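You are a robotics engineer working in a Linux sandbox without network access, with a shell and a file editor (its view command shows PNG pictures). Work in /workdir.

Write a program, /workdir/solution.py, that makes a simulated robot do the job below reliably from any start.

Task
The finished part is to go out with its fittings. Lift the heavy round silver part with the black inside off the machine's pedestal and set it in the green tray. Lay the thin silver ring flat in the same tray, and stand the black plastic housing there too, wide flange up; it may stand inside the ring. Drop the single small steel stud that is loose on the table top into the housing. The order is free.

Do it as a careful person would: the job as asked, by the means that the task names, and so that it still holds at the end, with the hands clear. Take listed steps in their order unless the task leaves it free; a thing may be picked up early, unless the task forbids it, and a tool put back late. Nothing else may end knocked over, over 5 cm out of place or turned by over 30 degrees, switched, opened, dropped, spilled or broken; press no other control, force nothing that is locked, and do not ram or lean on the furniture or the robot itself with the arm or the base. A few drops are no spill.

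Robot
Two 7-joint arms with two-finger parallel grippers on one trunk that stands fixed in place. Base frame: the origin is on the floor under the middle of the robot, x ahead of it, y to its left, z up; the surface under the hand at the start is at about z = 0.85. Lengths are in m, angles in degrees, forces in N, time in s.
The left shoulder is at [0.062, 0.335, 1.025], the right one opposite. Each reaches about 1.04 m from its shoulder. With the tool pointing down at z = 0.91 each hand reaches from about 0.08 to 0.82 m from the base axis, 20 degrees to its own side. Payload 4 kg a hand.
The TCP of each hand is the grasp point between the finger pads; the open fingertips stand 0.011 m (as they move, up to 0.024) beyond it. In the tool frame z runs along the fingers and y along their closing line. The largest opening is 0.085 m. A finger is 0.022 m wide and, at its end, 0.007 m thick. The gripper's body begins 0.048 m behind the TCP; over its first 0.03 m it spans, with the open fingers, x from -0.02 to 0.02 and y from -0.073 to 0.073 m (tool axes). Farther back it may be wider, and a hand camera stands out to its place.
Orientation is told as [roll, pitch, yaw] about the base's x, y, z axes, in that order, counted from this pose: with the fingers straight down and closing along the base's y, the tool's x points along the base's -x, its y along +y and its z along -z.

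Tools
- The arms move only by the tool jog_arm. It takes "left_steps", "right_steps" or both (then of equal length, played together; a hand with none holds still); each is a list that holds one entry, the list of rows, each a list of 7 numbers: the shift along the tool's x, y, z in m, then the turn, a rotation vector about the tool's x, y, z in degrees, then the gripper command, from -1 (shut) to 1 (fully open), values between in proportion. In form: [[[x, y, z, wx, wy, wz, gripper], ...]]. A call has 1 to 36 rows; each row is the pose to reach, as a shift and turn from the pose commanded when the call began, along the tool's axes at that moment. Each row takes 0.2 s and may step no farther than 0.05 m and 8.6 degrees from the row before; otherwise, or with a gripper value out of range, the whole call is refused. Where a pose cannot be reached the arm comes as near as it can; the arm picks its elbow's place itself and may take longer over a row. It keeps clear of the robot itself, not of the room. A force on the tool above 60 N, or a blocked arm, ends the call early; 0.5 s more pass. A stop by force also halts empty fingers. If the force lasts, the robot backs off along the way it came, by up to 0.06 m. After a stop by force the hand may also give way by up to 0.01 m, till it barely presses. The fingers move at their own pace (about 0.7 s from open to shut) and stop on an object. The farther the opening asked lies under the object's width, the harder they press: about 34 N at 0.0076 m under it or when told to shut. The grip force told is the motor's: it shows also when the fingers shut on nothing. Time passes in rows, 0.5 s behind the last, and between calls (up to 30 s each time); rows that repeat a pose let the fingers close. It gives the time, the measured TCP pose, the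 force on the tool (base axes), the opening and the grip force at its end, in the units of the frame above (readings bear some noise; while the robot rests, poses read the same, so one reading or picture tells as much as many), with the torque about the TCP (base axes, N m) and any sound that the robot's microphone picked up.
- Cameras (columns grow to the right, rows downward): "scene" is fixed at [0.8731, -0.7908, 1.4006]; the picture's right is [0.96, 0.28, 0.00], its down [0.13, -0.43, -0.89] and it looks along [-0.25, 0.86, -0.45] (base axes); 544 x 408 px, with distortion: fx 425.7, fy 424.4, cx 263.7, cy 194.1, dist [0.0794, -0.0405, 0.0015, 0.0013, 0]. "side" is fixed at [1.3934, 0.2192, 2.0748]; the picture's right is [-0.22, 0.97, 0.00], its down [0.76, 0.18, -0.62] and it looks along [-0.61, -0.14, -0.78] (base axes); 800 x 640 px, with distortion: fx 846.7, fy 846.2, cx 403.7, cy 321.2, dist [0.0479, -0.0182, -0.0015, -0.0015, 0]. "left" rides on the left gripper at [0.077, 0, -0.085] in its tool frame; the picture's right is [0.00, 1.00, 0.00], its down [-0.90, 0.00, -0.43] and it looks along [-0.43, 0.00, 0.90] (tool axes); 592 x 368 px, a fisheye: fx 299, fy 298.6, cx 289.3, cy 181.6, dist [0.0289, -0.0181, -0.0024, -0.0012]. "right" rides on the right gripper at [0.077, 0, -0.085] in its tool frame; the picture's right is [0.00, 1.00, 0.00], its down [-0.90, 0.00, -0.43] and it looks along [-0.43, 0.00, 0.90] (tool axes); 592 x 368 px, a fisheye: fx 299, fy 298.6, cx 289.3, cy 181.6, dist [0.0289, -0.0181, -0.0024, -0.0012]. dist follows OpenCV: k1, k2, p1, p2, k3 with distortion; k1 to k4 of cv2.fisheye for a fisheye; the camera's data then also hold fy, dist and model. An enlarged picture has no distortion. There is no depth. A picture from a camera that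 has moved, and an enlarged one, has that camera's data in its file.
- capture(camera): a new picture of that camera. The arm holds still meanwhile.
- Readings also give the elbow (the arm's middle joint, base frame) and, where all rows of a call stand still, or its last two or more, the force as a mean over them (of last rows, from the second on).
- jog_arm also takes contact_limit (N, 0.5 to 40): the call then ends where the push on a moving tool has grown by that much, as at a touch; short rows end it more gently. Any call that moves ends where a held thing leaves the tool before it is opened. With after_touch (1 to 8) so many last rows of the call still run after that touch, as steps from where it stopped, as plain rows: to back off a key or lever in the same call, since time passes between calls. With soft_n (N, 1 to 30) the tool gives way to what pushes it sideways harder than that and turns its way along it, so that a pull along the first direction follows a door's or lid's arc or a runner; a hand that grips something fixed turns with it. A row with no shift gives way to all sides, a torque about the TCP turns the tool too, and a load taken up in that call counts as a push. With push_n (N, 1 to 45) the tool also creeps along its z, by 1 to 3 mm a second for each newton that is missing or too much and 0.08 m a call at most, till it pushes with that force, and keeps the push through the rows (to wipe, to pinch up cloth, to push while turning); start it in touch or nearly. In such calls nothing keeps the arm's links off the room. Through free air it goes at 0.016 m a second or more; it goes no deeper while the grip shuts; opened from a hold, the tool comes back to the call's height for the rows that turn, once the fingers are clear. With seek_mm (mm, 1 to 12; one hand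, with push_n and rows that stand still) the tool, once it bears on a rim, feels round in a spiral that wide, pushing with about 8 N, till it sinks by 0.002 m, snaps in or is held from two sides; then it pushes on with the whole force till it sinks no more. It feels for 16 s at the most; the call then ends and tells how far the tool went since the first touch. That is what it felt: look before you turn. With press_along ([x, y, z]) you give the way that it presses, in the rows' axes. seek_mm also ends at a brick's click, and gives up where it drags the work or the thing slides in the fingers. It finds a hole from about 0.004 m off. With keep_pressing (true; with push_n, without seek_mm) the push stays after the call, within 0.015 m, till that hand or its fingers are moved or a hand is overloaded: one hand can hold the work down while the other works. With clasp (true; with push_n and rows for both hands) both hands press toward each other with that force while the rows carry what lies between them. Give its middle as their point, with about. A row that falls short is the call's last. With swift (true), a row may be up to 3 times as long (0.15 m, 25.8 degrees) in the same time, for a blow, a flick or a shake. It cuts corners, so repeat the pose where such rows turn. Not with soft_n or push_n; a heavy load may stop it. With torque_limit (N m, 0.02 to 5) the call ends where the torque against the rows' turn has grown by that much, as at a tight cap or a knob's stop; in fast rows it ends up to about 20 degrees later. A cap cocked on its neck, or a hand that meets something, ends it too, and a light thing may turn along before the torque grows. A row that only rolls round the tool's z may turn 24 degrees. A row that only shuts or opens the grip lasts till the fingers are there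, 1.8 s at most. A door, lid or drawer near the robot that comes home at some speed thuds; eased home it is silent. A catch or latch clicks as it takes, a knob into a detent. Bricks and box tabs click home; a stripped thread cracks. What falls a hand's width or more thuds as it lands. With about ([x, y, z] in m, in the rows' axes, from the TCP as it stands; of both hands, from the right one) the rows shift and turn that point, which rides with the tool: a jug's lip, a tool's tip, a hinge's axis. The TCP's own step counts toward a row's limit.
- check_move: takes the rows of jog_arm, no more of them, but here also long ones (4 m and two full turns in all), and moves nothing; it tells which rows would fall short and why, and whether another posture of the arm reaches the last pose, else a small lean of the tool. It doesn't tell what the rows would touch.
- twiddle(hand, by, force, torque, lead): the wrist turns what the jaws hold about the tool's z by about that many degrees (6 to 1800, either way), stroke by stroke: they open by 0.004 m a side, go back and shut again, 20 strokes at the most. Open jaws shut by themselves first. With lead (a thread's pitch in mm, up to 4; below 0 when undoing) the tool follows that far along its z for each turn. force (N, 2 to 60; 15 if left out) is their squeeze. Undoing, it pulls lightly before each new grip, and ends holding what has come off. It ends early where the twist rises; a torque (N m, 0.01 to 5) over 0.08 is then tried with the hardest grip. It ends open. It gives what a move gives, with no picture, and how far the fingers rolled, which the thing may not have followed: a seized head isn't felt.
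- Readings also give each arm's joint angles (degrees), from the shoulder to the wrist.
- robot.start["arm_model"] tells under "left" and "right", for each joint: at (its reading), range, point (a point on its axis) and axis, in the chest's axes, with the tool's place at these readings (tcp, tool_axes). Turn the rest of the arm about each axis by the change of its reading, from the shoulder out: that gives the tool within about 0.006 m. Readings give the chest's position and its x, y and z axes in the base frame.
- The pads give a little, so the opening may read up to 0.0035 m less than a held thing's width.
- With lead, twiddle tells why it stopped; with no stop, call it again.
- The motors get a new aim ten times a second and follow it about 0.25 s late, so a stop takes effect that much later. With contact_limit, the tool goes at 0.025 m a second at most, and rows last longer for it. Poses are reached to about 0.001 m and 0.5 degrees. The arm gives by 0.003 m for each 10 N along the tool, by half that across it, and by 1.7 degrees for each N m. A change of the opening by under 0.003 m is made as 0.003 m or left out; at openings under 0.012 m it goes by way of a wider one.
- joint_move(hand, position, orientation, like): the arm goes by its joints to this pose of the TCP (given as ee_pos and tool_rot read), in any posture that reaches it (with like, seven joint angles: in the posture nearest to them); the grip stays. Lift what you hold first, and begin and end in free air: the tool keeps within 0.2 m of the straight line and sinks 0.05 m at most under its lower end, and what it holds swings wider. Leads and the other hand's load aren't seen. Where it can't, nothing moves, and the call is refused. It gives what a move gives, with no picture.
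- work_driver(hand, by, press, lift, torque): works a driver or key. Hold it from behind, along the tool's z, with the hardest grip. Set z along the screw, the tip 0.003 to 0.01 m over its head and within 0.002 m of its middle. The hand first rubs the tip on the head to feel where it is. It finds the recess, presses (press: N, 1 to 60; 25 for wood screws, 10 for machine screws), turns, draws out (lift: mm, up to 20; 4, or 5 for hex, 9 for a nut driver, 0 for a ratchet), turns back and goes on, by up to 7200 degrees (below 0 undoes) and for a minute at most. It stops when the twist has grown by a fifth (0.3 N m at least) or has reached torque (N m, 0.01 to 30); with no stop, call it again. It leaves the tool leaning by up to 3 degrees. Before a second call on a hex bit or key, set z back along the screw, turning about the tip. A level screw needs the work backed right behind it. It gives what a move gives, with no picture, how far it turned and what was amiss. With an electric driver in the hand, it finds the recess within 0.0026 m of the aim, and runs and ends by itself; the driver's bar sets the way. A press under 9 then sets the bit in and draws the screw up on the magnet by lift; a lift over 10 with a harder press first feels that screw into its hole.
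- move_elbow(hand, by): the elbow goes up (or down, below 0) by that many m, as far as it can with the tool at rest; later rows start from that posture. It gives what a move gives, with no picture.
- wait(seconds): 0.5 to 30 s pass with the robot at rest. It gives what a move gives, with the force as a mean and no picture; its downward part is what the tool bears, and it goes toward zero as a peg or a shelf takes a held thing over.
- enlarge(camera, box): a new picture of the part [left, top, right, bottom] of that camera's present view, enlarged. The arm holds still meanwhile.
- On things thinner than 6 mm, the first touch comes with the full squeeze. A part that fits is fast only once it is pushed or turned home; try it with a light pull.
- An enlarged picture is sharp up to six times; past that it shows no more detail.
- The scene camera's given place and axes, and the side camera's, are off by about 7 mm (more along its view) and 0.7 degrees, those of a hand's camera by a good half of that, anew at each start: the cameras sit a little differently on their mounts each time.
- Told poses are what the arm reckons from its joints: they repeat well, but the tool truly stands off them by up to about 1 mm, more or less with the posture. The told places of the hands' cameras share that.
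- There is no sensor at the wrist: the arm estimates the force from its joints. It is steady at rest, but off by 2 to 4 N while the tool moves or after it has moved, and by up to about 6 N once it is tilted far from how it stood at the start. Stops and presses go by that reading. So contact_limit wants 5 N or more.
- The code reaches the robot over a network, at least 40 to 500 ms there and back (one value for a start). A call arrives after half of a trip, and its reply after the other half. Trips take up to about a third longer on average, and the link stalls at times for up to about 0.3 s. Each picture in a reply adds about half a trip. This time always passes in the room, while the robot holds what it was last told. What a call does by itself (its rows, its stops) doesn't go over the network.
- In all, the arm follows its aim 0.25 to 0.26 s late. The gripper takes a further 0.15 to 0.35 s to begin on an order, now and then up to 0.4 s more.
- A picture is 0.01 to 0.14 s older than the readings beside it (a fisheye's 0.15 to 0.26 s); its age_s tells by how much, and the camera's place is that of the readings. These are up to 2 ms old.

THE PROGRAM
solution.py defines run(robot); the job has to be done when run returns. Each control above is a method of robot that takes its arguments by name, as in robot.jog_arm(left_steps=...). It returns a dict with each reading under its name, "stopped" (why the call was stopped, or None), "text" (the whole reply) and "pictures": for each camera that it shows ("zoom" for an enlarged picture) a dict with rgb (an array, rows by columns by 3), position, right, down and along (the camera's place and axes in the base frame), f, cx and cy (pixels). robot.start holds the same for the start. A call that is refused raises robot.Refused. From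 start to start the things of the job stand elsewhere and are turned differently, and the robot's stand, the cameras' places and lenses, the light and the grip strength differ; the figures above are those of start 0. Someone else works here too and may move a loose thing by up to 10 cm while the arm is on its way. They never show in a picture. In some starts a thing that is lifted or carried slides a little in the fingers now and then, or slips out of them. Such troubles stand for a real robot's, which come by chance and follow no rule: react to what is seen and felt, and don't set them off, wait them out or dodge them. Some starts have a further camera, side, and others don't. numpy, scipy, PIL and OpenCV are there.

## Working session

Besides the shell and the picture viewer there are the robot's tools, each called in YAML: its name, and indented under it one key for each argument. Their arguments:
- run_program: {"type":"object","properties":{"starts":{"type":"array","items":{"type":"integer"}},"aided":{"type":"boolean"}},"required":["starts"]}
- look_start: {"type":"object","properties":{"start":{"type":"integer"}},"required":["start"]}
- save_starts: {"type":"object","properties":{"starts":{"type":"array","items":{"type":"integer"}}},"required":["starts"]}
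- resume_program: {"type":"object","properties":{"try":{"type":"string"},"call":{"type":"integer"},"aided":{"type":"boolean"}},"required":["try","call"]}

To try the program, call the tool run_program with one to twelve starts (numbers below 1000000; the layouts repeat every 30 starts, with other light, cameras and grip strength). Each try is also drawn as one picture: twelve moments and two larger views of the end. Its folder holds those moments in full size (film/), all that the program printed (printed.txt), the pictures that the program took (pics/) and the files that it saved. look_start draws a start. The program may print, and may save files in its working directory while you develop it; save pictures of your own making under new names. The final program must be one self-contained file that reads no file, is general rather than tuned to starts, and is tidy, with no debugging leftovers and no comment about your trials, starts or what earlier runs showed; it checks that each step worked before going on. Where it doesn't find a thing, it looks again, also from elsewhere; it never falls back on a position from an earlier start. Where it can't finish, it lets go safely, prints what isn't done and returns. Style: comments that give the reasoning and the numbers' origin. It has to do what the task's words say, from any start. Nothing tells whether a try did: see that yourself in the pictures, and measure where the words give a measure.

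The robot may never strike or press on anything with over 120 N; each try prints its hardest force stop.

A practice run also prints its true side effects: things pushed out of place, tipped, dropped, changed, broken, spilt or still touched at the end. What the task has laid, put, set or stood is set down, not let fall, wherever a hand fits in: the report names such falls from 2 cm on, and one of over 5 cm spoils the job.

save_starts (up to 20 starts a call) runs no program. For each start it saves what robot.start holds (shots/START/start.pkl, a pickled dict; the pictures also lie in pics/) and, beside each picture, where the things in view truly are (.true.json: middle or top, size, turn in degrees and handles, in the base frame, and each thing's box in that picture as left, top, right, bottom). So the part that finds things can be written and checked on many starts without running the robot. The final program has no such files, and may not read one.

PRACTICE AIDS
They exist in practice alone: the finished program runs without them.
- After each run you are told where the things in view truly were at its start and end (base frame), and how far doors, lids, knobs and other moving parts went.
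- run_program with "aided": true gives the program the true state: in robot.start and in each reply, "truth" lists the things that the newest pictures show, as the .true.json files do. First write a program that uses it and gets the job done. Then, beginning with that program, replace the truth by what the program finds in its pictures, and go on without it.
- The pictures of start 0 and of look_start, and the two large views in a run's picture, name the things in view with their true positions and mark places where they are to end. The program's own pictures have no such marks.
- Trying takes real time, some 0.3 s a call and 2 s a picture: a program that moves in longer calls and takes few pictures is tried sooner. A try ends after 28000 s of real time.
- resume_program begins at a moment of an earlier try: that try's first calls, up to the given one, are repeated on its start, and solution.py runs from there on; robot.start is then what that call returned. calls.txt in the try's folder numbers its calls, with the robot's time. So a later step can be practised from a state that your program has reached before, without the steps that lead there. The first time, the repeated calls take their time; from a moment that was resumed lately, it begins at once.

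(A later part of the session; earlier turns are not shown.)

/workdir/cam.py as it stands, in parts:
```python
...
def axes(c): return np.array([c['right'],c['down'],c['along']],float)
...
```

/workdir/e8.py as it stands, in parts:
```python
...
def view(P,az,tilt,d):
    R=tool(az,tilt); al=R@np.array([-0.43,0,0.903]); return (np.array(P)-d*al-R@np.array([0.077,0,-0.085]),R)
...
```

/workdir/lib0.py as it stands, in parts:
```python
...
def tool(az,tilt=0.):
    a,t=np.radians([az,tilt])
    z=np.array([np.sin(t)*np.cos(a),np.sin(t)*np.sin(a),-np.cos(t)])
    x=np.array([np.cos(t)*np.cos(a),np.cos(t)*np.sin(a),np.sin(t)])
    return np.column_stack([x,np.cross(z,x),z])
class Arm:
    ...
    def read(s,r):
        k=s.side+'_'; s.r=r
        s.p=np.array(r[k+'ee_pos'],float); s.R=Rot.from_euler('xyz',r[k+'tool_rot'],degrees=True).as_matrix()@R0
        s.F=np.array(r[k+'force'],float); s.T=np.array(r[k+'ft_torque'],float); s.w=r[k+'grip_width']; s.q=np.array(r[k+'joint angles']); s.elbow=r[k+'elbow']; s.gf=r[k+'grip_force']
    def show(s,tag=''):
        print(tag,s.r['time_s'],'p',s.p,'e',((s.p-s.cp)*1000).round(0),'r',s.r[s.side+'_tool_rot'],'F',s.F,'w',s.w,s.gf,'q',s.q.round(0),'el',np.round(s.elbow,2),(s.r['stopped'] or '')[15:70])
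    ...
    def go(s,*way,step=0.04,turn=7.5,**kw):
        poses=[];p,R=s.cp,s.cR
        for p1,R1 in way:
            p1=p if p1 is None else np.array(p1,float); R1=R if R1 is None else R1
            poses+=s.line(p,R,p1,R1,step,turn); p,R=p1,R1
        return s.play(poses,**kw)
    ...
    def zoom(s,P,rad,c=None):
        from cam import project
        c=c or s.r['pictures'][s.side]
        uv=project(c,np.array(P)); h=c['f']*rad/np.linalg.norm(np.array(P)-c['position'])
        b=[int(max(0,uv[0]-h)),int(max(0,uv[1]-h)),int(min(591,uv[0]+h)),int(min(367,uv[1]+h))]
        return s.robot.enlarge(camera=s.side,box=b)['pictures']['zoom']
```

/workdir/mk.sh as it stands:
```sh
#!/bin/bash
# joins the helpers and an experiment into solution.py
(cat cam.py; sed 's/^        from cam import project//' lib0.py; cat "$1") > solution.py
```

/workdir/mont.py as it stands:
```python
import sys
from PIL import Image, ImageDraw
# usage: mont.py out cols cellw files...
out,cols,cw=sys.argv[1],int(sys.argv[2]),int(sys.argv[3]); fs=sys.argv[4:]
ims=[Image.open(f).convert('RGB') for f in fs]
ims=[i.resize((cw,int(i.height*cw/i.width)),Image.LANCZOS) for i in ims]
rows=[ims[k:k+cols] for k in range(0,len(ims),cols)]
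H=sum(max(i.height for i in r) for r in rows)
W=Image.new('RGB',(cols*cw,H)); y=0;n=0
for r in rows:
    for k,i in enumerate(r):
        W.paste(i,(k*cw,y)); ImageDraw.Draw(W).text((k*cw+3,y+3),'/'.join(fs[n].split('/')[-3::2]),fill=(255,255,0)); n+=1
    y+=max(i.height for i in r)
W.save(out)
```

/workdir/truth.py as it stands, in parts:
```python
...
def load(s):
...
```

```bash
mkdir -p /workdir/src && cd /workdir && cat > src/core.py <<'EOF'
import cv2
import numpy as np
from scipy.optimize import least_squares
from scipy.spatial.transform import Rotation

UP = np.array([0.0, 0.0, 1.0])


def unit(azimuth):
    """Level unit vector(s) at an azimuth in degrees."""
    a = np.radians(azimuth)
    return np.stack([np.cos(a), np.sin(a), np.zeros_like(a)], -1)


def azimuth_of(v):
    return float(np.degrees(np.arctan2(v[1], v[0])))


def wrap(angle, period=360.0):
    return (angle + period / 2) % period - period / 2


def spin(degrees):
    """Rotation matrix of a rotation vector in degrees."""
    return Rotation.from_rotvec(np.radians(degrees)).as_matrix()


def at(p, z):
    return np.array([p[0], p[1], z], float)


class View:
    """A picture with its camera. `mount` corrects the told camera pose: shift (m) and turn (degrees), camera axes."""

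    def __init__(self, picture, mount=np.zeros(6)):
        self.picture = picture
        self.rgb = np.asarray(picture["rgb"], np.float32)
        told = np.array([picture["right"], picture["down"], picture["along"]], float)
        self.position = np.array(picture["position"], float) + mount[:3] @ told
        self.axes = spin(mount[3:]) @ told
        self.focal = np.array([picture["f"], picture.get("fy", picture["f"])], float)
        self.middle = np.array([picture["cx"], picture["cy"]], float)
        self.fisheye = picture["dist"] if picture.get("model") == "fisheye" else None

    def project(self, points):
        q = (np.asarray(points, float) - self.position) @ self.axes.T
        if self.fisheye is None:
            scale = 1 / np.maximum(q[..., 2], 1e-3)
        else:
            r = np.maximum(np.hypot(q[..., 0], q[..., 1]), 1e-9)
            angle = np.minimum(np.arctan2(r, q[..., 2]), 1.4)
            scale = angle * np.polyval([*self.fisheye[::-1], 1.0], angle ** 2) / r
        return self.middle + self.focal * q[..., :2] * scale[..., None]

    def sample(self, image, pixels):
        """Bilinear values of `image` at pixels (rows x columns x 2); NaN outside it."""
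        return cv2.remap(image, pixels.astype(np.float32), None, cv2.INTER_LINEAR, borderValue=(np.nan,) * 4)
EOF
cat > dev.py <<'EOF'
import json,glob,re,pickle
import numpy as np, cv2
from PIL import Image
def loadpic(path):
    c=json.load(open(path.replace('.png','.json')))
    c={k:(np.array(v,float) if isinstance(v,list) else v) for k,v in c.items()}
    c['rgb']=np.array(Image.open(path).convert('RGB')); return c
def draw(view,pts,out=None,scale=2,img=None,col=(255,0,0)):
    if img is None: img=cv2.resize(np.clip(view.rgb,0,255).astype(np.uint8),None,fx=scale,fy=scale,interpolation=cv2.INTER_CUBIC)
    for u in view.project(np.reshape(pts,(-1,3))):
        if np.all(np.abs(u)<5000): cv2.circle(img,(int(round(((u[0]+.5)*scale-.5)*16)),int(round(((u[1]+.5)*scale-.5)*16))),16,col,-1,cv2.LINE_AA,4)
    if out: Image.fromarray(img).save(out)
    return img
EOF
cat > t1.py <<'EOF'
exec(open('src/core.py').read()); from dev import *
pics=[loadpic(f'runs/013_start0/pics/{n}_right.png') for n in ('003','006','008')]
def outline(x,y,yaw,grow=0,z=0.874):
    u,v=unit(yaw),unit(yaw+90); P=[];N=[]
    for n,t,a,b in ((u,v,.1,.18),(-u,v,.1,.18),(v,u,.18,.1),(-v,u,.18,.1)):
        s=np.arange(-b+0.02,b-0.0199,0.005); P.append(np.array([x,y,z])+n*(a+grow)+s[:,None]*t); N.append(np.tile(n,(len(s),1)))
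    return np.vstack(P),np.vstack(N)
def green(rgb): return rgb[...,1]-(rgb[...,0]+rgb[...,2])/2
th=np.r_[0.415,0,0,0,np.zeros(6)]
for reach in (12,5,3,3):
    obs=[]
    for pic in pics:
        V=View(pic,th[4:]); P,N=outline(*th[:4]); u=V.project(P); t=V.project(P+1e-4*np.cross(UP,N))-u; n=np.c_[t[:,1],-t[:,0]]; n/=np.linalg.norm(n,axis=1)[:,None]
        n*=np.sign(((V.project(P+1e-4*N)-u)*n).sum(1))[:,None]
        s=np.arange(-reach,reach+.01,.25); g=cv2.GaussianBlur(green(V.rgb),(0,0),0.8)
        prof=V.sample(g,u[:,None]+s[None,:,None]*n[:,None]); d=np.nan_to_num(prof[:,:-4]-prof[:,4:]); k=d.argmax(1)
        w=np.maximum(d-0.6*d.max(1)[:,None],0); off=(w*s[2:-2]).sum(1)/(w.sum(1)+1e-9)
        ok=(d.max(1)>0.4*np.median(d.max(1)))&~((u[:,1]>215)&(abs(u[:,0]-290)>90))
        obs.append((pic,ok,u+off[:,None]*n,n))
    def res(th):
        P,_=outline(*th[:4]); return np.concatenate([((View(pic,th[4:]).project(P)-e)*n).sum(1)[ok] for pic,ok,e,n in obs])
    r=least_squares(res,th,loss='soft_l1',f_scale=0.3,x_scale=[1e-3,1e-3,.1,1e-3,1e-3,1e-3,1e-3,.1,.1,.1]); th=r.x
    print(th.round(4),np.std(r.fun).round(3),len(r.fun))
J=r.jac; print(np.sqrt(np.diag(np.linalg.inv(J.T@J)))*np.std(r.fun))
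EOF
python3 t1.py
```

```text
[ 4.15300e-01  6.00000e-04  2.05502e+01  1.10000e-03 -1.76000e-02
  2.00000e-04  1.70000e-03  9.96400e-01 -3.02000e+00  2.07703e+01] 0.456 524
[ 4.15400e-01  5.00000e-04  2.20877e+01  1.00000e-03 -1.93000e-02
  7.00000e-04  1.80000e-03  1.00630e+00 -3.30930e+00  2.22831e+01] 0.451 527
[ 4.15400e-01  5.00000e-04  2.21020e+01  1.00000e-03 -1.94000e-02
  7.00000e-04  1.80000e-03  1.00910e+00 -3.31370e+00  2.22967e+01] 0.45 527
[ 4.15400e-01  5.00000e-04  2.22537e+01  1.00000e-03 -1.95000e-02
  8.00000e-04  1.90000e-03  1.00900e+00 -3.34340e+00  2.24449e+01] 0.45 527
[3.31216059e-04 1.84003821e-04 2.48706366e+01 1.79775169e-04
 2.71274600e-02 8.55462320e-03 1.82247105e-03 2.18730007e-01
 4.63152464e+00 2.44386168e+01]
```

```bash
cd /workdir && sed -i "s/('003','006','008')/('000','003','006','008')/; s/return np.concatenate(\[((View(pic,th\[4:\]).project(P)-e)\*n).sum(1)\[ok\] for pic,ok,e,n in obs\])/return np.concatenate([((View(pic,th[4:]).project(P)-e)*n).sum(1)[ok] for pic,ok,e,n in obs]+[th[4:]\/np.r_[[.004]*3,[.4]*3]*0.3])/" t1.py && cat >> t1.py <<'EOF'
import matplotlib; matplotlib.use('Agg'); import matplotlib.pyplot as plt
fig,ax=plt.subplots(4,1,figsize=(12,8))
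P,_=outline(*th[:4])
for a,(pic,ok,e,n) in zip(ax,obs):
    r=((View(pic,th[4:]).project(P)-e)*n).sum(1); r[~ok]=np.nan; a.plot(r,'.'); a.grid(); a.set_ylim(-2,2)
plt.savefig('v/a.png')
EOF
python3 t1.py
```

```text
[ 4.151e-01  9.000e-04 -3.560e-02  1.200e-03  4.100e-03 -6.000e-04
  7.000e-04  6.013e-01  5.844e-01  4.621e-01] 0.448 726
[ 0.4151  0.0009 -0.0305  0.0012  0.0041 -0.0007  0.0007  0.6044  0.5851
  0.4705] 0.443 729
[ 0.4151  0.0009 -0.0268  0.0012  0.0041 -0.0007  0.0007  0.6068  0.5847
  0.4732] 0.443 729
[ 0.4151  0.0009 -0.0288  0.0012  0.0041 -0.0007  0.0007  0.6051  0.5847
  0.472 ] 0.444 729
[4.95893990e-05 8.58874377e-05 6.45518177e-02 1.13618607e-04
 4.20761077e-04 5.92743385e-04 3.17369954e-04 8.62789344e-02
 5.52208795e-02 5.55039128e-02]Traceback (most recent call last):
  File "/workdir/t1.py", line 25, in <module>
    import matplotlib; matplotlib.use('Agg'); import matplotlib.pyplot as plt
    ^^^^^^^^^^^^^^^^^
ModuleNotFoundError: No module named 'matplotlib'
```

```bash
cd /workdir && python3 - <<'EOF'
src=open('t1.py').read().split('import matplotlib')[0]; exec(src)
P,_=outline(*th[:4]); np.set_printoptions(linewidth=220,precision=1,suppress=True)
for pic,ok,e,n in obs:
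    r=((View(pic,th[4:]).project(P)-e)*n).sum(1); r[~ok]=np.nan
    print(r[:65:3],r[65:130:3],r[130:163:3],r[163::3],sep='\n'); print()
V=View(pics[1],th[4:]); draw(V,P,'v/a.png',3)
EOF
```

```text
[ 4.151e-01  9.000e-04 -3.560e-02  1.200e-03  4.100e-03 -6.000e-04
  7.000e-04  6.013e-01  5.844e-01  4.621e-01] 0.448 726
[ 0.4151  0.0009 -0.0305  0.0012  0.0041 -0.0007  0.0007  0.6044  0.5851
  0.4705] 0.443 729
[ 0.4151  0.0009 -0.0268  0.0012  0.0041 -0.0007  0.0007  0.6068  0.5847
  0.4732] 0.443 729
[ 0.4151  0.0009 -0.0288  0.0012  0.0041 -0.0007  0.0007  0.6051  0.5847
  0.472 ] 0.444 729
[4.95893990e-05 8.58874377e-05 6.45518177e-02 1.13618607e-04
 4.20761077e-04 5.92743385e-04 3.17369954e-04 8.62789344e-02
 5.52208795e-02 5.55039128e-02]
[-0.8 -1.  -0.8 -0.7 -0.7 -0.8 -0.6 -0.3 -0.  -0.1 -0.   0.2  0.2 -0.  -0.   0.1 -0.1  0.  -0.2  0.1 -0.2 -0.1]
[-0.1 -0.3 -0.2 -0.4 -0.3 -0.3 -0.5 -0.   0.   0.6  0.6  0.5  0.7  0.1 -0.4 -0.4 -0.2 -0.3 -0.4 -0.4 -0.4 -0.5]
[ 0.5  0.5  0.4  0.3  0.2  0.  -0.1  0.2 -0.  -0.  -0.1]
[ 0.2  0.1  0.4  0.5  0.5  0.5  0.4  0.2 -0.1  0.  -0.1]

[ nan  nan  nan -0.1 -0.4 -0.4 -0.3 -0.2 -0.1 -0.1 -0.2 -0.3 -0.3 -0.1 -0.  -0.   0.1  0.3  0.3  nan  nan  nan]
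[ 0.2  0.2  0.4  0.4  0.5  0.3  0.4  0.2  0.2  0.2  0.1  0.1  0.3 -0.1  0.3  0.1  0.1  0.   0.  -0.2 -0.3  0. ]
[ 0.4  0.2  0.1  0.1  0.1  0.1  0.2  0.2 -0.1  nan  nan]
[ 0.   0.1 -0.  -0.1 -0.   0.1  0.1 -0.4 -0.3  nan  nan]

[ 0.9  0.7  0.6  0.8  0.7  0.7  0.8  0.9  0.9  0.6  0.5  0.8  0.1  0.2  0.1  0.1 -0.1 -0.1 -0.3 -0.4 -0.4 -0.2]
[-1.2 -1.2 -1.2 -0.9 -1.1 -0.9 -0.9 -0.8 -0.6 -0.7 -0.5 -0.2  0.   0.6  0.1  0.4  0.4  0.7  0.5  0.6  0.8  0.9]
[-1.4 -1.3 -1.1 -1.2 -1.1 -0.8 -0.4 -0.3 -0.4 -0.1 -0.1]
[0.3 0.4 0.3 0.2 0.2 0.4 0.3 0.4 0.1 0.2 0.3]

[-0.5 -0.4 -0.4 -0.3 -0.3 -0.2 -0.3 -0.1  0.1  0.   0.2  0.   0.2  0.1  0.1  0.   0.   0.2  0.1  0.   0.1  0.1]
[ nan  nan  nan  0.5  0.4  0.3  0.1  0.1  0.   0.1 -0.1 -0.2 -0.4 -0.2 -0.3 -0.5 -0.6 -0.8 -0.7  nan  nan  nan]
[nan nan 0.  0.4 0.5 0.2 0.4 0.5 0.7 0.4 0.3]
[ nan  nan  nan -0.7 -0.8 -0.9 -0.7 -0.4 -0.3 -0.4 -0.4]
```

View /workdir/v/a.png

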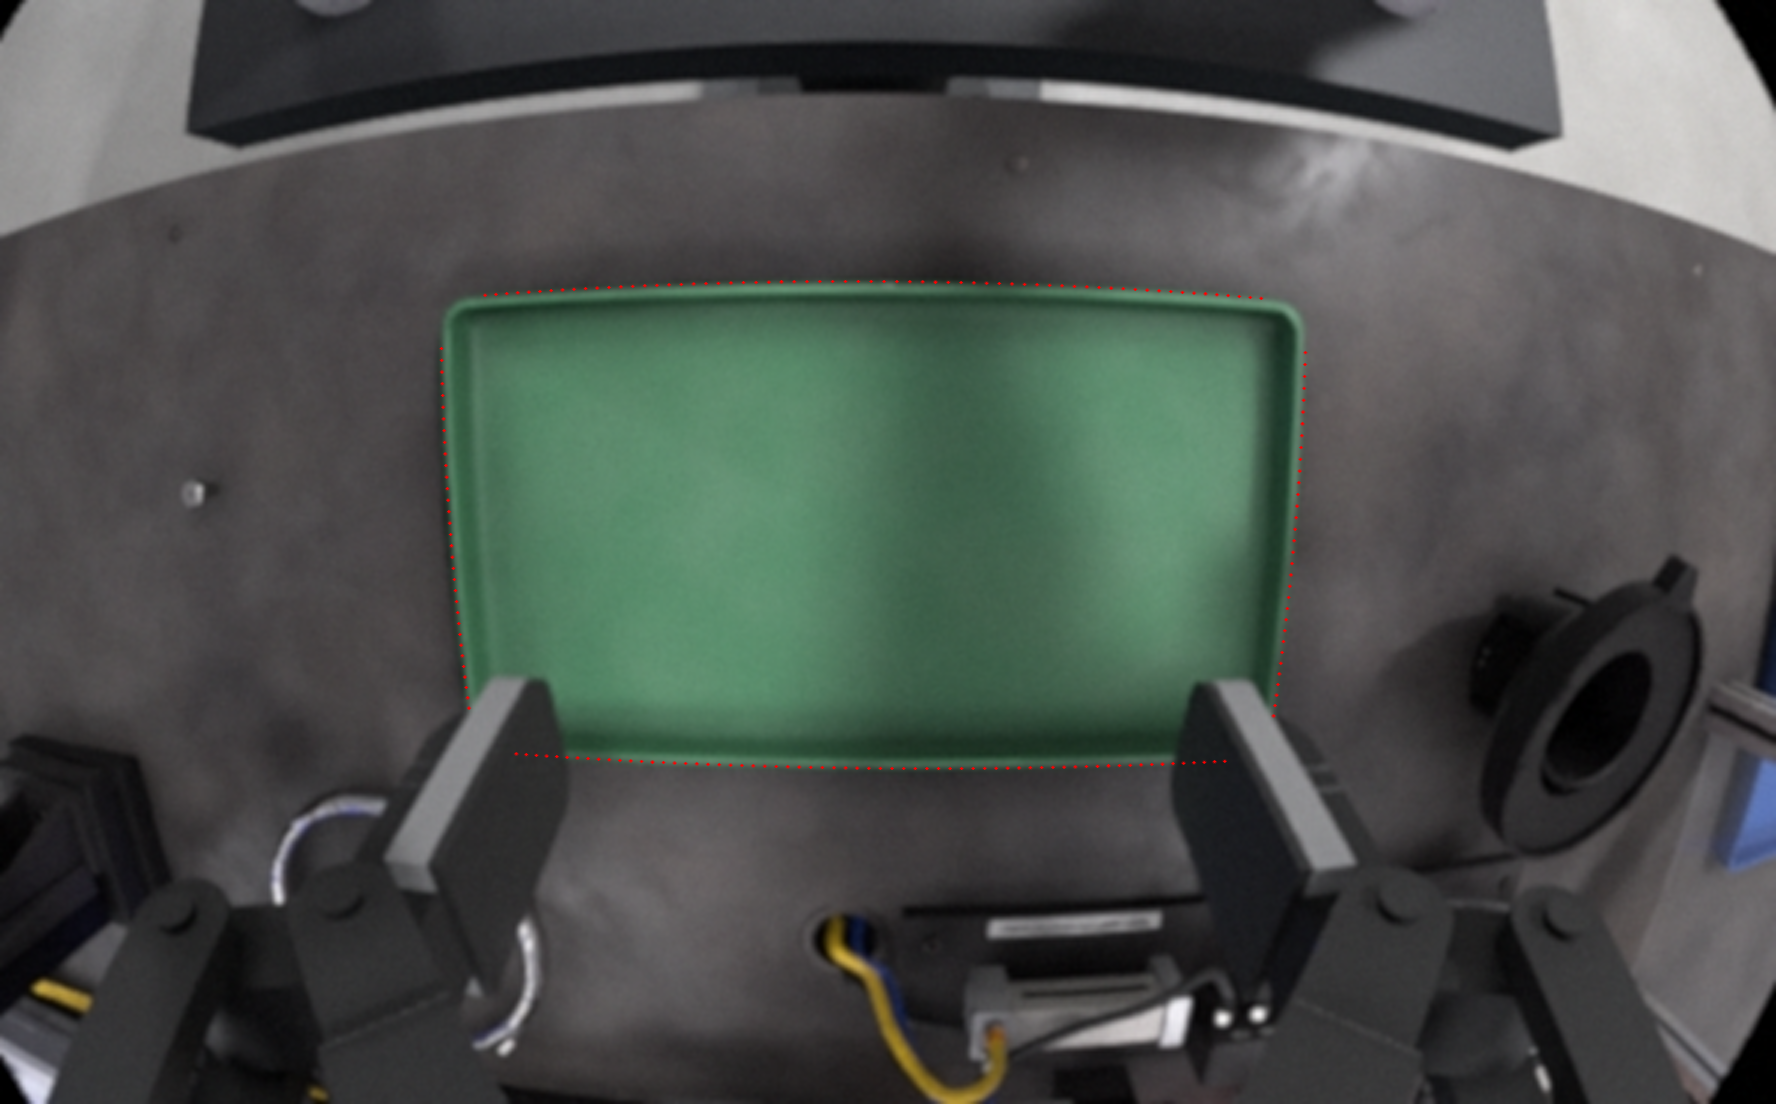

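```bash
cd /workdir && cat > e9.py <<'EOF'
def unit(a): return np.array([np.cos(np.radians(a)),np.sin(np.radians(a)),0])
def view(P,az,tilt,d):
    R=tool(az,tilt); al=R@np.array([-0.43,0,0.903]); return (np.array(P)-d*al-R@np.array([0.077,0,-0.085]),R)
def still(A):
    A.read(A.robot.wait(seconds=1.0)); A.show('still'); return A.pic()
def run(robot):
    np.set_printoptions(precision=4,suppress=True,linewidth=200)
    R=Arm(robot,'right'); L=Arm(robot,'left')
    T={t['name']:t for t in robot.start['truth'] if 'centre' in t}
    tray=np.array(T['outfeed tray']['centre']); tray[2]=0.874
    L.go(([0.33,0.42,1.2],None))
    for az,dy in ((180,0.04),(90,0),(0,-0.04)):
        R.go(view(tray+[0,dy,0],az,20,0.36)); R.show('cal'); still(R)
    C=np.array(T['bezel ring']['centre'])
    R.go(([0.42,-0.15,1.1],tool(90)))
    R.go(view(C,180,-10,0.30)); R.zoom(C,0.11,still(R))
    R.go(([0.50,-0.15,1.0],tool(150,-30)),([0.52,-0.14,0.945],tool(135,-62))); c=still(R); R.zoom(C,0.11,c)
    for a in (45,225,135,315): R.zoom(C+0.08*unit(a),0.025,c)
    R.zoom(C+0.08*unit(190),0.025,c); R.zoom(C+0.08*unit(70),0.025,c)
    R.go(([0.50,-0.15,1.0],tool(150,-30)),([0.42,-0.15,1.1],tool(90)))
    R.go(([0.53,-0.2,0.97],tool(90,0))); c=still(R); R.zoom(C,0.11,c); R.zoom(C+0.08*unit(190),0.025,c); R.zoom(C+0.08*unit(70),0.025,c)
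    R.go(([0.45,-0.2,1.0],tool(90,0)),([0.35,-0.35,1.15],tool(180)))
    for az,dy in ((180,0.04),(270,0),(360,-0.04)):
        L.go(view(tray+[0,dy,0],az,20,0.36)); L.show('cal'); still(L)
    H=np.array(T['plastic housing']['centre'])
    for az,t in ((360,25),(315,5),(270,25),(225,45),(180,5)):
        L.go(view(H+[0,0,0.02],az,t,0.25)); L.zoom(H+[0,0,0.02],0.11,still(L))
EOF
./mk.sh e9.py
```

```text
(no output)
```

run_program:
  starts: [0]
  aided: true

```text
start 0: the program ran to its end; ended at 75 s after 62 calls; force stops 0; side effects: none; picture: runs/014_start0/film.png
truly, at the start (base frame, m): round part middle [0.93, -0.135, 0.992], turned -90.0 degrees; outfeed tray top [0.415, 0.0, 0.854], turned -90.0 degrees; bezel ring middle [0.635, -0.253, 0.865], turned 176.0 degrees; plastic housing middle [0.488, 0.345, 0.9], turned -15.0 degrees; spare stud middle [0.395, -0.335, 0.86], turned -17.0 degrees; outfeed tray middle [0.415, 0.0, 0.862], turned -90.0 degrees
truly, at the end (base frame, m): round part middle [0.93, -0.135, 0.992], turned -90.0 degrees; outfeed tray top [0.415, 0.0, 0.854], turned -90.0 degrees; bezel ring middle [0.635, -0.253, 0.865], turned 176.0 degrees; plastic housing middle [0.488, 0.345, 0.9], turned -15.0 degrees; spare stud middle [0.395, -0.335, 0.86], turned -17.0 degrees; outfeed tray middle [0.415, 0.0, 0.862], turned -90.0 degrees
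truly, parts that move: second chain link turns from -4 (shut) to 46 (open) degrees: -1.7 at the start, -1.7 to -1.7 on the way, -1.7 at the end; third chain link turns from -4 (shut) to 46 (open) degrees: 44.4 at the start, 44.4 to 44.4 on the way, 44.4 at the end; first chain link turns from -4 (shut) to 46 (open) degrees: 1.5 at the start, 1.5 to 1.5 on the way, 1.5 at the end; fourth chain link turns from -4 (shut) to 46 (open) degrees: 45.6 at the start, 45.6 to 45.6 on the way, 45.6 at the end; fifth chain link turns from -4 (shut) to 46 (open) degrees: 45.6 at the start, 45.6 to 45.6 on the way, 45.6 at the end; tenth chain link turns from -4 (shut) to 46 (open) degrees: 0 at the start, 0 to 0 on the way, 0 at the end; eleventh chain link turns from -4 (shut) to 46 (open) degrees: -0 at the start, -0 to -0 on the way, -0 at the end; ninth chain link turns from -4 (shut) to 46 (open) degrees: 0 at the start, 0 to 0 on the way, 0 at the end
5.6 p [ 0.3987 -0.0563  1.1311] e [ -7. -16.   5.] r [-0.1, 21.8, 179.9] F [-1.   1.2  0.6] w 0.0852 0.1 q [ 41.   6. -10.  89.  19.  72. -55.] el [ 0.1  -0.31  1.44] 
still 23.6 p [ 0.5461 -0.2699  1.0484] e [ -5. -17.   9.] r [0.2, -11.9, -0.3] F [-1.   0.6 -0.6] w 0.0852 0.1 q [ -1.  17. -12.  87.   6.  64. 167.] el [ 0.18 -0.34  1.43] 
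still 28.5 p [ 0.5181 -0.1567  0.9544] e [ -2. -17.   9.] r [2.9, -63.1, -47.4] F [-1.3 -0.8 -0.6] w 0.0852 0.0 q [ 76.  42.  32. 106.  53.  56.  46.] el [ 0.14 -0.05  1.33] 
still 36.0 p [ 0.5269 -0.2171  0.9788] e [ -3. -17.   9.] r [1.9, 0.3, -90.1] F [0.1 1.4 2.3] w 0.0852 0.1 q [ 27.  26.  20.  88. -10.  67.  85.] el [ 0.23 -0.25  1.4 ] 
cal 43.8 p [0.4127 0.0853 1.1344] e [-11.  45.   8.] r [-0.4, 17.6, -0.3] F [-0.9  1.  -1.6] w 0.0852 0.1 q [175. -46.  93.  58.  33. 117. 114.] el [0.36 0.34 1.32] 
still 45.3 p [0.4127 0.0854 1.1346] e [-11.  45.   8.] r [-0.3, 17.6, -0.3] F [-0.8  1.6 -1.6] w 0.0852 0.1 q [175. -46.  93.  58.  33. 117. 114.] el [0.36 0.34 1.32] 
cal 48.4 p [0.4044 0.0539 1.1341] e [-11.  45.   8.] r [-2.4, 20.2, 89.3] F [ 0.3  1.6 -1.5] w 0.0852 0.0 q [147. -20.  99.  87.   7.  74.  45.] el [0.18 0.39 1.42] 
still 50.0 p [0.4042 0.0538 1.1341] e [-11.  45.   8.] r [-2.5, 20.2, 89.0] F [ 0.3  1.5 -1.6] w 0.0852 0.0 q [147. -20.  99.  87.   8.  74.  45.] el [0.18 0.4  1.42] 
cal 53.3 p [0.3961 0.0085 1.1346] e [-10.  48.   8.] r [0.1, 22.5, 174.0] F [0.6 0.7 0.6] w 0.0852 0.0 q [175. -25.  94.  86.  46.  85. -75.] el [0.23 0.33 1.41] 
still 54.9 p [0.3959 0.0085 1.1345] e [-10.  48.   8.] r [0.0, 22.5, 173.9] F [0.3 0.7 0.6] w 0.0852 0.0 q [175. -25.  94.  86.  46.  85. -75.] el [0.23 0.33 1.41] 
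still 59.1 p [0.4884 0.3862 1.071 ] e [32. 41. 11.] r [0.2, 27.5, 173.9] F [ 1.2 -1.9 -1.4] w 0.0852 0.0 q [107. -54.  57. 110.  64.  82. -46.] el [0.16 0.65 1.28] 
still 62.9 p [0.5306 0.3687 1.075 ] e [30. 37. 12.] r [-1.8, 6.7, 129.0] F [ 0.  -0.8 -0.5] w 0.0852 0.1 q [129. -55.  72.  81.  57. 103.   9.] el [0.28 0.59 1.27] 
still 67.2 p [0.5185 0.3762 1.0774] e [0. 0. 0.] r [-1.4, 18.0, 95.2] F [ 1.1  0.9 -2.6] w 0.0852 0.1 q [124. -62.  66.  78.  51. 103.  46.] el [0.27 0.63 1.23] 
still 70.0 p [0.5193 0.3739 1.0762] e [-0.  0. -0.] r [-0.9, 19.9, 89.2] F [ 0.3  0.1 -1.4] w 0.0852 0.1 q [125. -63.  67.  76.  50. 105.  52.] el [0.28 0.63 1.22] 
still 74.9 p [0.4693 0.3452 1.0628] e [-1.  0. -0.] r [-0.1, 5.2, 0.3] F [1.1 0.  0.5] w 0.0852 0.1 q [131. -49.  80.  84.  46. 105. 136.] el [0.28 0.56 1.3 ]
```

```bash
cd /workdir && cat runs/014_start0/printed.txt; cat runs/014_start0/calls.txt | tr '\n' ';'; python3 mont.py v/a.png 4 450 runs/014_start0/pics/*_zoom.png
```

```text
cal 4.8 p [0.4162 0.0234 1.1317] e [ -8. -17.   5.] r [0.2, 18.1, 0.2] F [-0.8 -0.3 -0.9] w 0.0852 0.0 q [ 31.  41. -21.  35.   0. 117. 131.] el [ 0.3  -0.19  1.34] 
still 6.4 p [0.4162 0.0232 1.1319] e [ -8. -17.   6.] r [0.3, 18.1, 0.2] F [-0.6 -0.5 -0.8] w 0.0852 0.1 q [ 31.  41. -21.  36.   0. 117. 131.] el [ 0.3  -0.19  1.34] 
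cal 9.5 p [ 0.4073 -0.0261  1.1309] e [ -8. -17.   5.] r [2.1, 20.1, -89.4] F [-0.3  0.   1. ] w 0.0852 0.0 q [ 23.  11.  -9.  82. -15.  75.  61.] el [ 0.13 -0.3   1.44] 
still 11.0 p [ 0.4075 -0.0261  1.1317] e [ -8. -17.   5.] r [2.1, 20.1, -89.2] F [-0.2 -0.1  1.7] w 0.0852 0.1 q [ 23.  11.  -9.  82. -15.  75.  61.] el [ 0.14 -0.3   1.44] 
cal 14.1 p [ 0.3987 -0.0564  1.1313] e [ -7. -16.   5.] r [-0.2, 21.9, 179.7] F [-0.7  1.2  0.7] w 0.0852 0.0 q [ 41.   6. -10.  89.  19.  72. -56.] el [ 0.09 -0.31  1.44] 
still 15.6 p [ 0.3987 -0.0563  1.1311] e [ -7. -16.   5.] r [-0.1, 21.8, 179.9] F [-1.   1.2  0.6] w 0.0852 0.1 q [ 41.   6. -10.  89.  19.  72. -55.] el [ 0.1  -0.31  1.44] 
still 23.6 p [ 0.5461 -0.2699  1.0484] e [ -5. -17.   9.] r [0.2, -11.9, -0.3] F [-1.   0.6 -0.6] w 0.0852 0.1 q [ -1.  17. -12.  87.   6.  64. 167.] el [ 0.18 -0.34  1.43] 
still 28.5 p [ 0.5181 -0.1567  0.9544] e [ -2. -17.   9.] r [2.9, -63.1, -47.4] F [-1.3 -0.8 -0.6] w 0.0852 0.0 q [ 76.  42.  32. 106.  53.  56.  46.] el [ 0.14 -0.05  1.33] 
still 36.0 p [ 0.5269 -0.2171  0.9788] e [ -3. -17.   9.] r [1.9, 0.3, -90.1] F [0.1 1.4 2.3] w 0.0852 0.1 q [ 27.  26.  20.  88. -10.  67.  85.] el [ 0.23 -0.25  1.4 ] 
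cal 43.8 p [0.4127 0.0853 1.1344] e [-11.  45.   8.] r [-0.4, 17.6, -0.3] F [-0.9  1.  -1.6] w 0.0852 0.1 q [175. -46.  93.  58.  33. 117. 114.] el [0.36 0.34 1.32] 
still 45.3 p [0.4127 0.0854 1.1346] e [-11.  45.   8.] r [-0.3, 17.6, -0.3] F [-0.8  1.6 -1.6] w 0.0852 0.1 q [175. -46.  93.  58.  33. 117. 114.] el [0.36 0.34 1.32] 
cal 48.4 p [0.4044 0.0539 1.1341] e [-11.  45.   8.] r [-2.4, 20.2, 89.3] F [ 0.3  1.6 -1.5] w 0.0852 0.0 q [147. -20.  99.  87.   7.  74.  45.] el [0.18 0.39 1.42] 
still 50.0 p [0.4042 0.0538 1.1341] e [-11.  45.   8.] r [-2.5, 20.2, 89.0] F [ 0.3  1.5 -1.6] w 0.0852 0.0 q [147. -20.  99.  87.   8.  74.  45.] el [0.18 0.4  1.42] 
cal 53.3 p [0.3961 0.0085 1.1346] e [-10.  48.   8.] r [0.1, 22.5, 174.0] F [0.6 0.7 0.6] w 0.0852 0.0 q [175. -25.  94.  86.  46.  85. -75.] el [0.23 0.33 1.41] 
still 54.9 p [0.3959 0.0085 1.1345] e [-10.  48.   8.] r [0.0, 22.5, 173.9] F [0.3 0.7 0.6] w 0.0852 0.0 q [175. -25.  94.  86.  46.  85. -75.] el [0.23 0.33 1.41] 
still 59.1 p [0.4884 0.3862 1.071 ] e [32. 41. 11.] r [0.2, 27.5, 173.9] F [ 1.2 -1.9 -1.4] w 0.0852 0.0 q [107. -54.  57. 110.  64.  82. -46.] el [0.16 0.65 1.28] 
still 62.9 p [0.5306 0.3687 1.075 ] e [30. 37. 12.] r [-1.8, 6.7, 129.0] F [ 0.  -0.8 -0.5] w 0.0852 0.1 q [129. -55.  72.  81.  57. 103.   9.] el [0.28 0.59 1.27] 
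still 67.2 p [0.5185 0.3762 1.0774] e [0. 0. 0.] r [-1.4, 18.0, 95.2] F [ 1.1  0.9 -2.6] w 0.0852 0.1 q [124. -62.  66.  78.  51. 103.  46.] el [0.27 0.63 1.23] 
still 70.0 p [0.5193 0.3739 1.0762] e [-0.  0. -0.] r [-0.9, 19.9, 89.2] F [ 0.3  0.1 -1.4] w 0.0852 0.1 q [125. -63.  67.  76.  50. 105.  52.] el [0.28 0.63 1.22] 
still 74.9 p [0.4693 0.3452 1.0628] e [-1.  0. -0.] r [-0.1, 5.2, 0.3] F [1.1 0.  0.5] w 0.0852 0.1 q [131. -49.  80.  84.  46. 105. 136.] el [0.28 0.56 1.3 ] 
1 2.6 s jog_arm;2 4.8 s jog_arm;3 6.4 s wait;4 6.5 s capture;5 9.5 s jog_arm;6 11.0 s wait;7 11.1 s capture;8 14.1 s jog_arm;9 15.6 s wait;10 15.7 s capture;11 18.9 s jog_arm;12 22.1 s jog_arm;13 23.6 s wait;14 23.7 s capture;15 23.8 s enlarge;16 27.0 s jog_arm;17 28.5 s wait;18 28.6 s capture;19 28.7 s enlarge;20 28.8 s enlarge;21 28.9 s enlarge;22 29.1 s enlarge;23 29.2 s enlarge;24 29.3 s enlarge;25 29.4 s enlarge;26 32.8 s jog_arm;27 34.4 s jog_arm;28 36.0 s wait;29 36.0 s capture;30 36.1 s enlarge;31 36.2 s enlarge;32 36.3 s enlarge;33 40.5 s jog_arm;34 43.8 s jog_arm;35 45.3 s wait;36 45.4 s capture;37 48.4 s jog_arm;38 50.0 s wait;39 50.0 s capture;40 53.3 s jog_arm;41 54.9 s wait;42 55.0 s capture;43 57.6 s jog_arm;44 59.1 s wait;45 59.2 s capture;46 59.3 s enlarge;47 61.3 s jog_arm;48 62.9 s wait;49 62.9 s capture;50 63.0 s enlarge;51 65.7 s jog_arm;52 67.2 s wait;53 67.3 s capture;54 67.4 s enlarge;55 68.4 s jog_arm;56 70.0 s wait;57 70.1 s capture;58 70.2 s enlarge;59 73.3 s jog_arm;60 74.9 s wait;61 75.0 s capture;62 75.1 s enlarge;
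```

View /workdir/v/a.png

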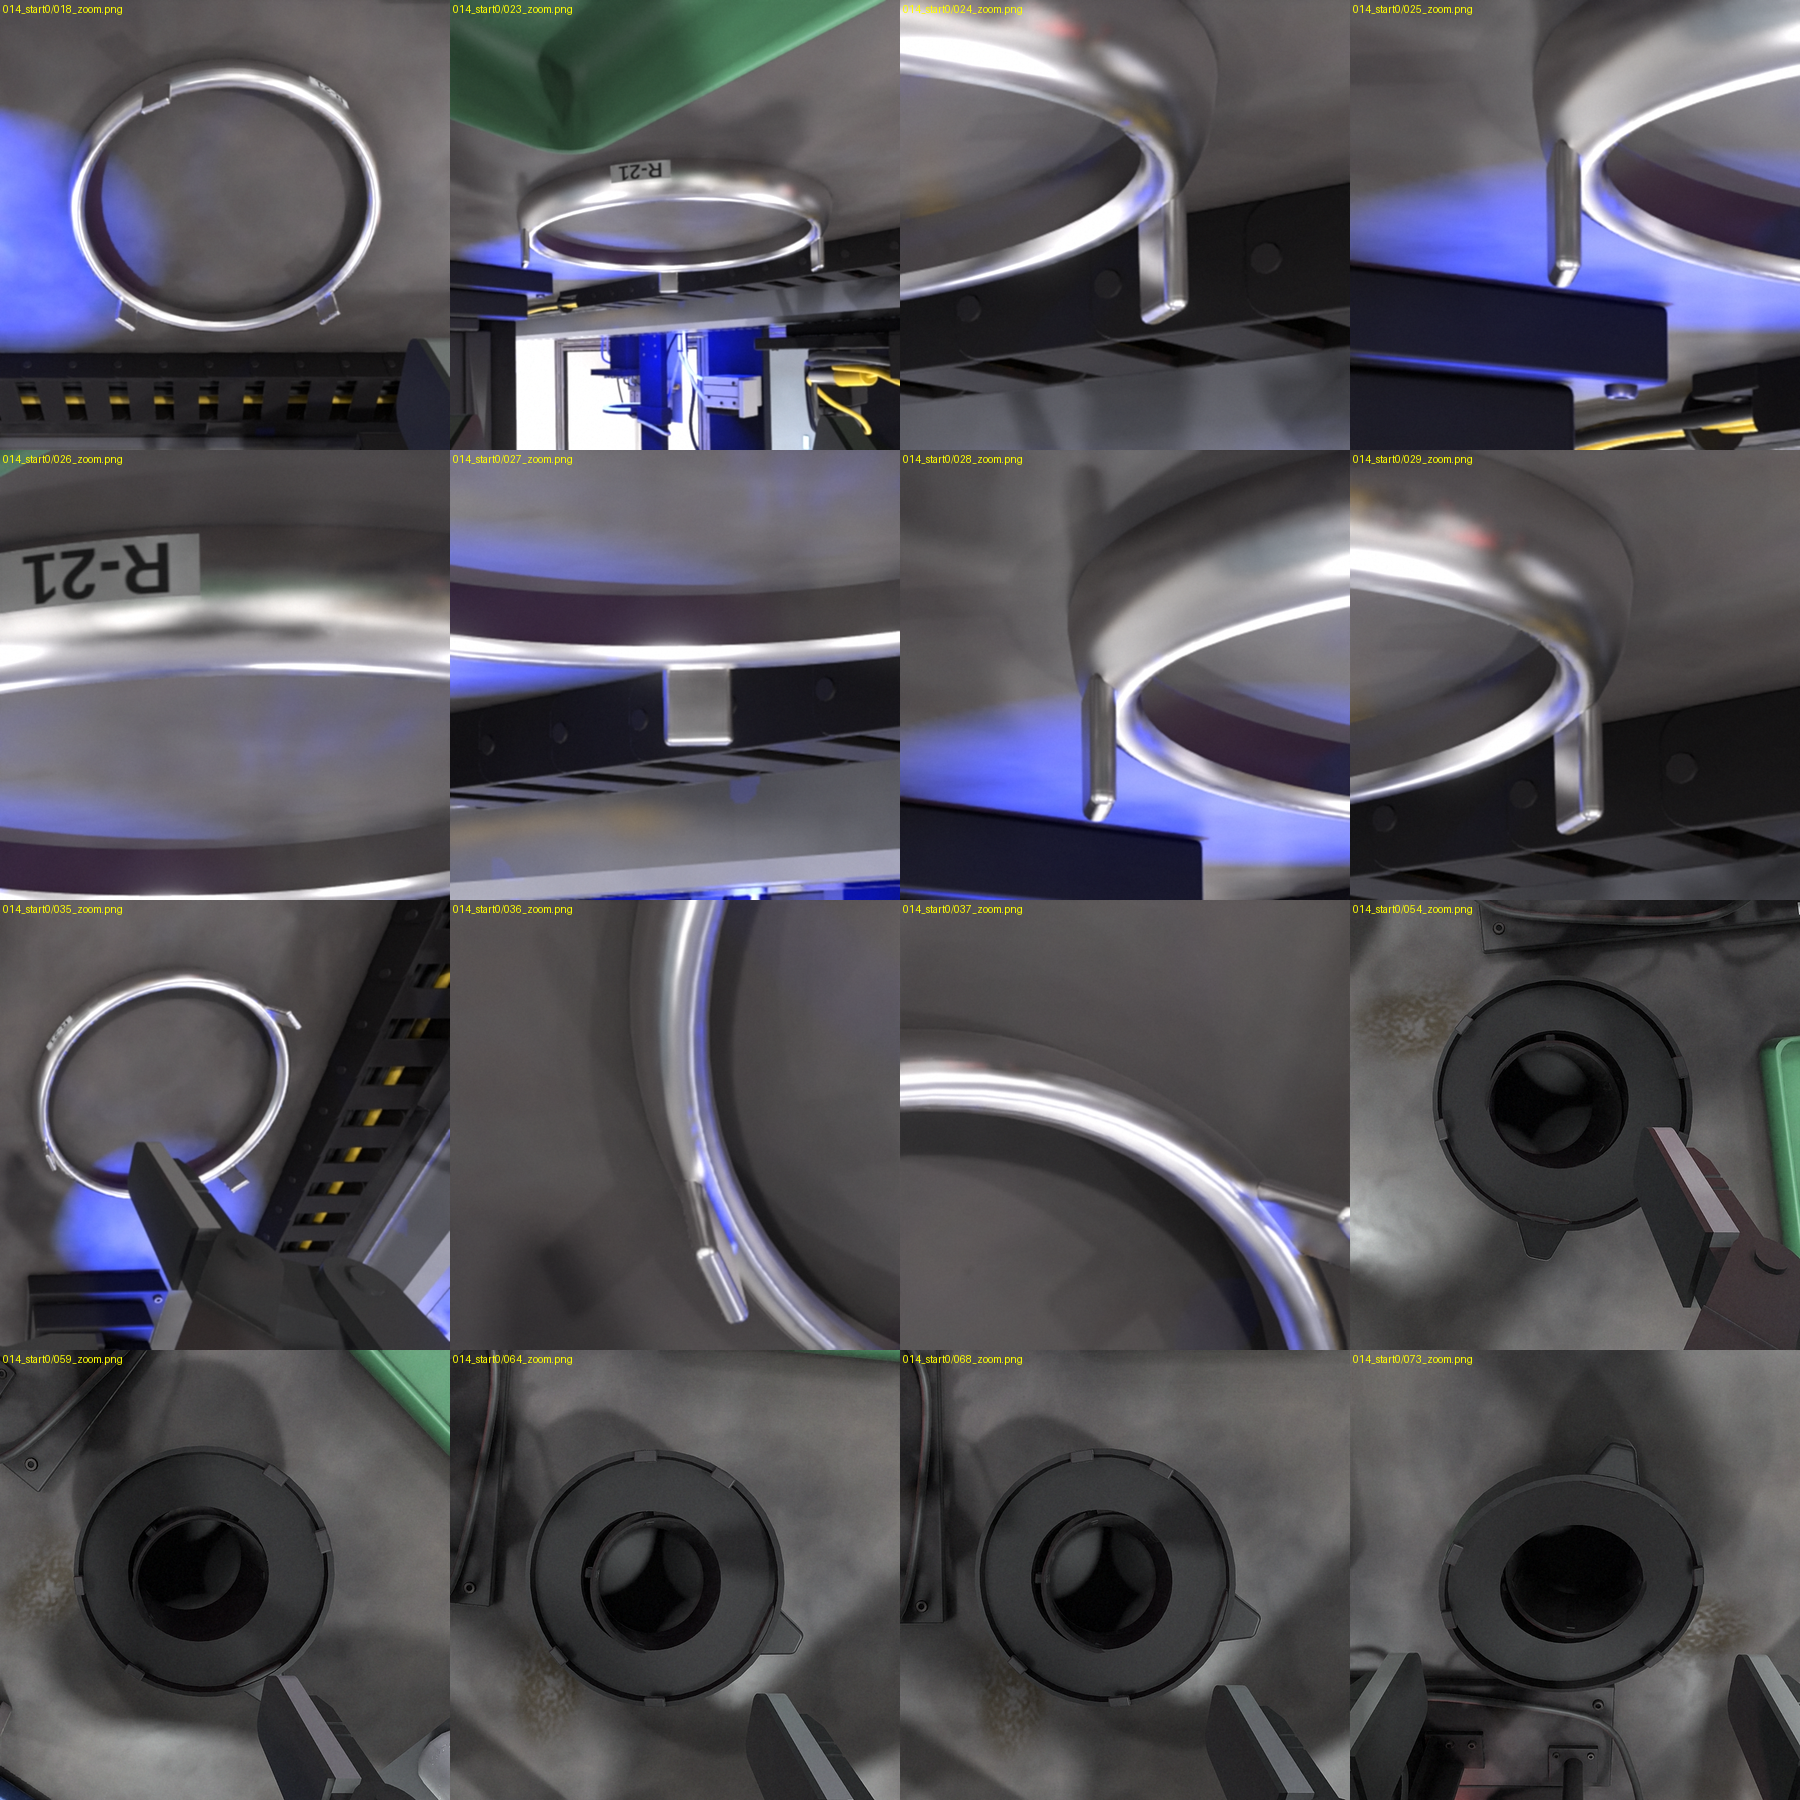

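```bash
cd /workdir && ls runs/014_start0/pics | grep png | tr '\n' ' '; cat > t2.py <<'EOF'
exec(open('src/core.py').read()); from dev import *
def outline(x,y,yaw,grow=0,z=0.874):
    u,v=unit(yaw),unit(yaw+90); P=[];N=[]
    for n,t,a,b in ((u,v,.1,.18),(-u,v,.1,.18),(v,u,.18,.1),(-v,u,.18,.1)):
        s=np.arange(-b+0.02,b-0.0199,0.005); P.append(np.array([x,y,z])+n*(a+grow)+s[:,None]*t); N.append(np.tile(n,(len(s),1)))
    return np.vstack(P),np.vstack(N)
def green(rgb): return rgb[...,1]-(rgb[...,0]+rgb[...,2])/2
def calib(pics,x,y,z=0.874):
  th=np.r_[x,y,0,0,np.zeros(6)]
  for reach in (12,5,3,3):
    obs=[]
    for pic in pics:
        V=View(pic,th[4:]); P,N=outline(*th[:4],z); u=V.project(P); t=V.project(P+1e-4*np.cross(UP,N))-u; n=np.c_[t[:,1],-t[:,0]]; n/=np.linalg.norm(n,axis=1)[:,None]
        n*=np.sign(((V.project(P+1e-4*N)-u)*n).sum(1))[:,None]
        s=np.arange(-reach,reach+.01,.25); g=cv2.GaussianBlur(green(V.rgb),(0,0),0.8)
        prof=V.sample(g,u[:,None]+s[None,:,None]*n[:,None]); d=np.nan_to_num(prof[:,:-4]-prof[:,4:]); k=d.argmax(1)
        w=np.maximum(d-0.6*d.max(1)[:,None],0); off=(w*s[2:-2]).sum(1)/(w.sum(1)+1e-9)
        ok=(d.max(1)>0.4*np.median(d.max(1)))&~((u[:,1]>215)&(abs(u[:,0]-290)>90))&(((P-V.position)*N).sum(1)>0)
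        obs.append((pic,ok,u+off[:,None]*n,n))
    def res(th):
        P,_=outline(*th[:4],z); return np.concatenate([((View(pic,th[4:]).project(P)-e)*n).sum(1)[ok] for pic,ok,e,n in obs]+[th[4:]/np.r_[[.004]*3,[.4]*3]*1.0])
    r=least_squares(res,th,loss='soft_l1',f_scale=0.3,x_scale=[1e-3,1e-3,.1,1e-3,1e-3,1e-3,1e-3,.1,.1,.1]); th=r.x
  print(th.round(4),np.std(r.fun).round(3),len(r.fun))
  return th[4:]
if __name__=='__main__':
  np.set_printoptions(suppress=True,linewidth=200)
  fs=sorted(glob.glob('runs/014_start0/pics/*_right.png')); print(fs)
  for z in (0.874,0.872):
    calib([loadpic(f) for f in fs[:4]],0.415,0,z);calib([loadpic(f) for f in fs[1:4]],0.415,0,z);calib([loadpic(f) for f in (fs[1],fs[3])],0.415,0,z);calib([loadpic(f) for f in fs[:3]],0.415,0,z)
  fs=sorted(glob.glob('runs/014_start0/pics/*_left.png')); print(fs)
  calib([loadpic(f) for f in fs[:4]],0.415,0);calib([loadpic(f) for f in fs[1:4]],0.415,0);calib([loadpic(f) for f in fs[:3]],0.415,0)
EOF
python3 t2.py
```

```text
000_left.png 000_right.png 000_scene.png 000_side.png 005_right.png 008_right.png 012_right.png 017_right.png 018_zoom.png 022_right.png 023_zoom.png 024_zoom.png 025_zoom.png 026_zoom.png 027_zoom.png 028_zoom.png 029_zoom.png 034_right.png 035_zoom.png 036_zoom.png 037_zoom.png 042_left.png 046_left.png 050_left.png 053_left.png 054_zoom.png 058_left.png 059_zoom.png 063_left.png 064_zoom.png 067_left.png 068_zoom.png 072_left.png 073_zoom.png ['runs/014_start0/pics/000_right.png', 'runs/014_start0/pics/005_right.png', 'runs/014_start0/pics/008_right.png', 'runs/014_start0/pics/012_right.png', 'runs/014_start0/pics/017_right.png', 'runs/014_start0/pics/022_right.png', 'runs/014_start0/pics/034_right.png']
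[ 0.4156  0.0012 -0.125   0.0006  0.0018  0.0038  0.0027 -0.05    0.2972  0.2527] 0.198 660
[ 0.4155  0.0013  0.1283  0.0007  0.0004  0.0037  0.0023 -0.056   0.1041  0.4901] 0.166 529
[ 0.4156  0.0013 -0.3326  0.0007  0.0005  0.0026  0.0021  0.1488  0.1312  0.0375] 0.149 333
[ 0.4155  0.001  -0.1826  0.0007  0.0023  0.0036  0.0024 -0.0198  0.3903  0.2199] 0.204 498
[ 0.4156  0.0012  0.064   0.0007  0.0014  0.0033  0.0044 -0.0212  0.2355  0.4346] 0.199 660
[ 0.4155  0.0013  0.1257  0.0007  0.0004  0.0035  0.0043 -0.0569  0.1033  0.4873] 0.17 529
[ 0.4157  0.0014 -0.3336  0.0007  0.0005  0.0024  0.0041  0.146   0.1289  0.0371] 0.156 333
[ 0.4156  0.0011  0.0037  0.0008  0.002   0.0034  0.0042 -0.0305  0.3273  0.3974] 0.211 498
['runs/014_start0/pics/000_left.png', 'runs/014_start0/pics/042_left.png', 'runs/014_start0/pics/046_left.png', 'runs/014_start0/pics/050_left.png', 'runs/014_start0/pics/053_left.png', 'runs/014_start0/pics/058_left.png', 'runs/014_start0/pics/063_left.png', 'runs/014_start0/pics/067_left.png', 'runs/014_start0/pics/072_left.png']
[ 0.4149  0.0002  0.0117  0.0006  0.0008  0.0005 -0.0063 -0.2538  0.2185  0.3838] 0.185 645
[ 0.4151  0.0002  0.3463  0.0005  0.0009 -0.0002 -0.0062 -0.184   0.2284  0.7243] 0.194 530
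[ 0.4146  0.0003 -0.0563  0.0007  0.0011 -0.0003 -0.0068 -0.156   0.2408  0.3209] 0.181 481
```

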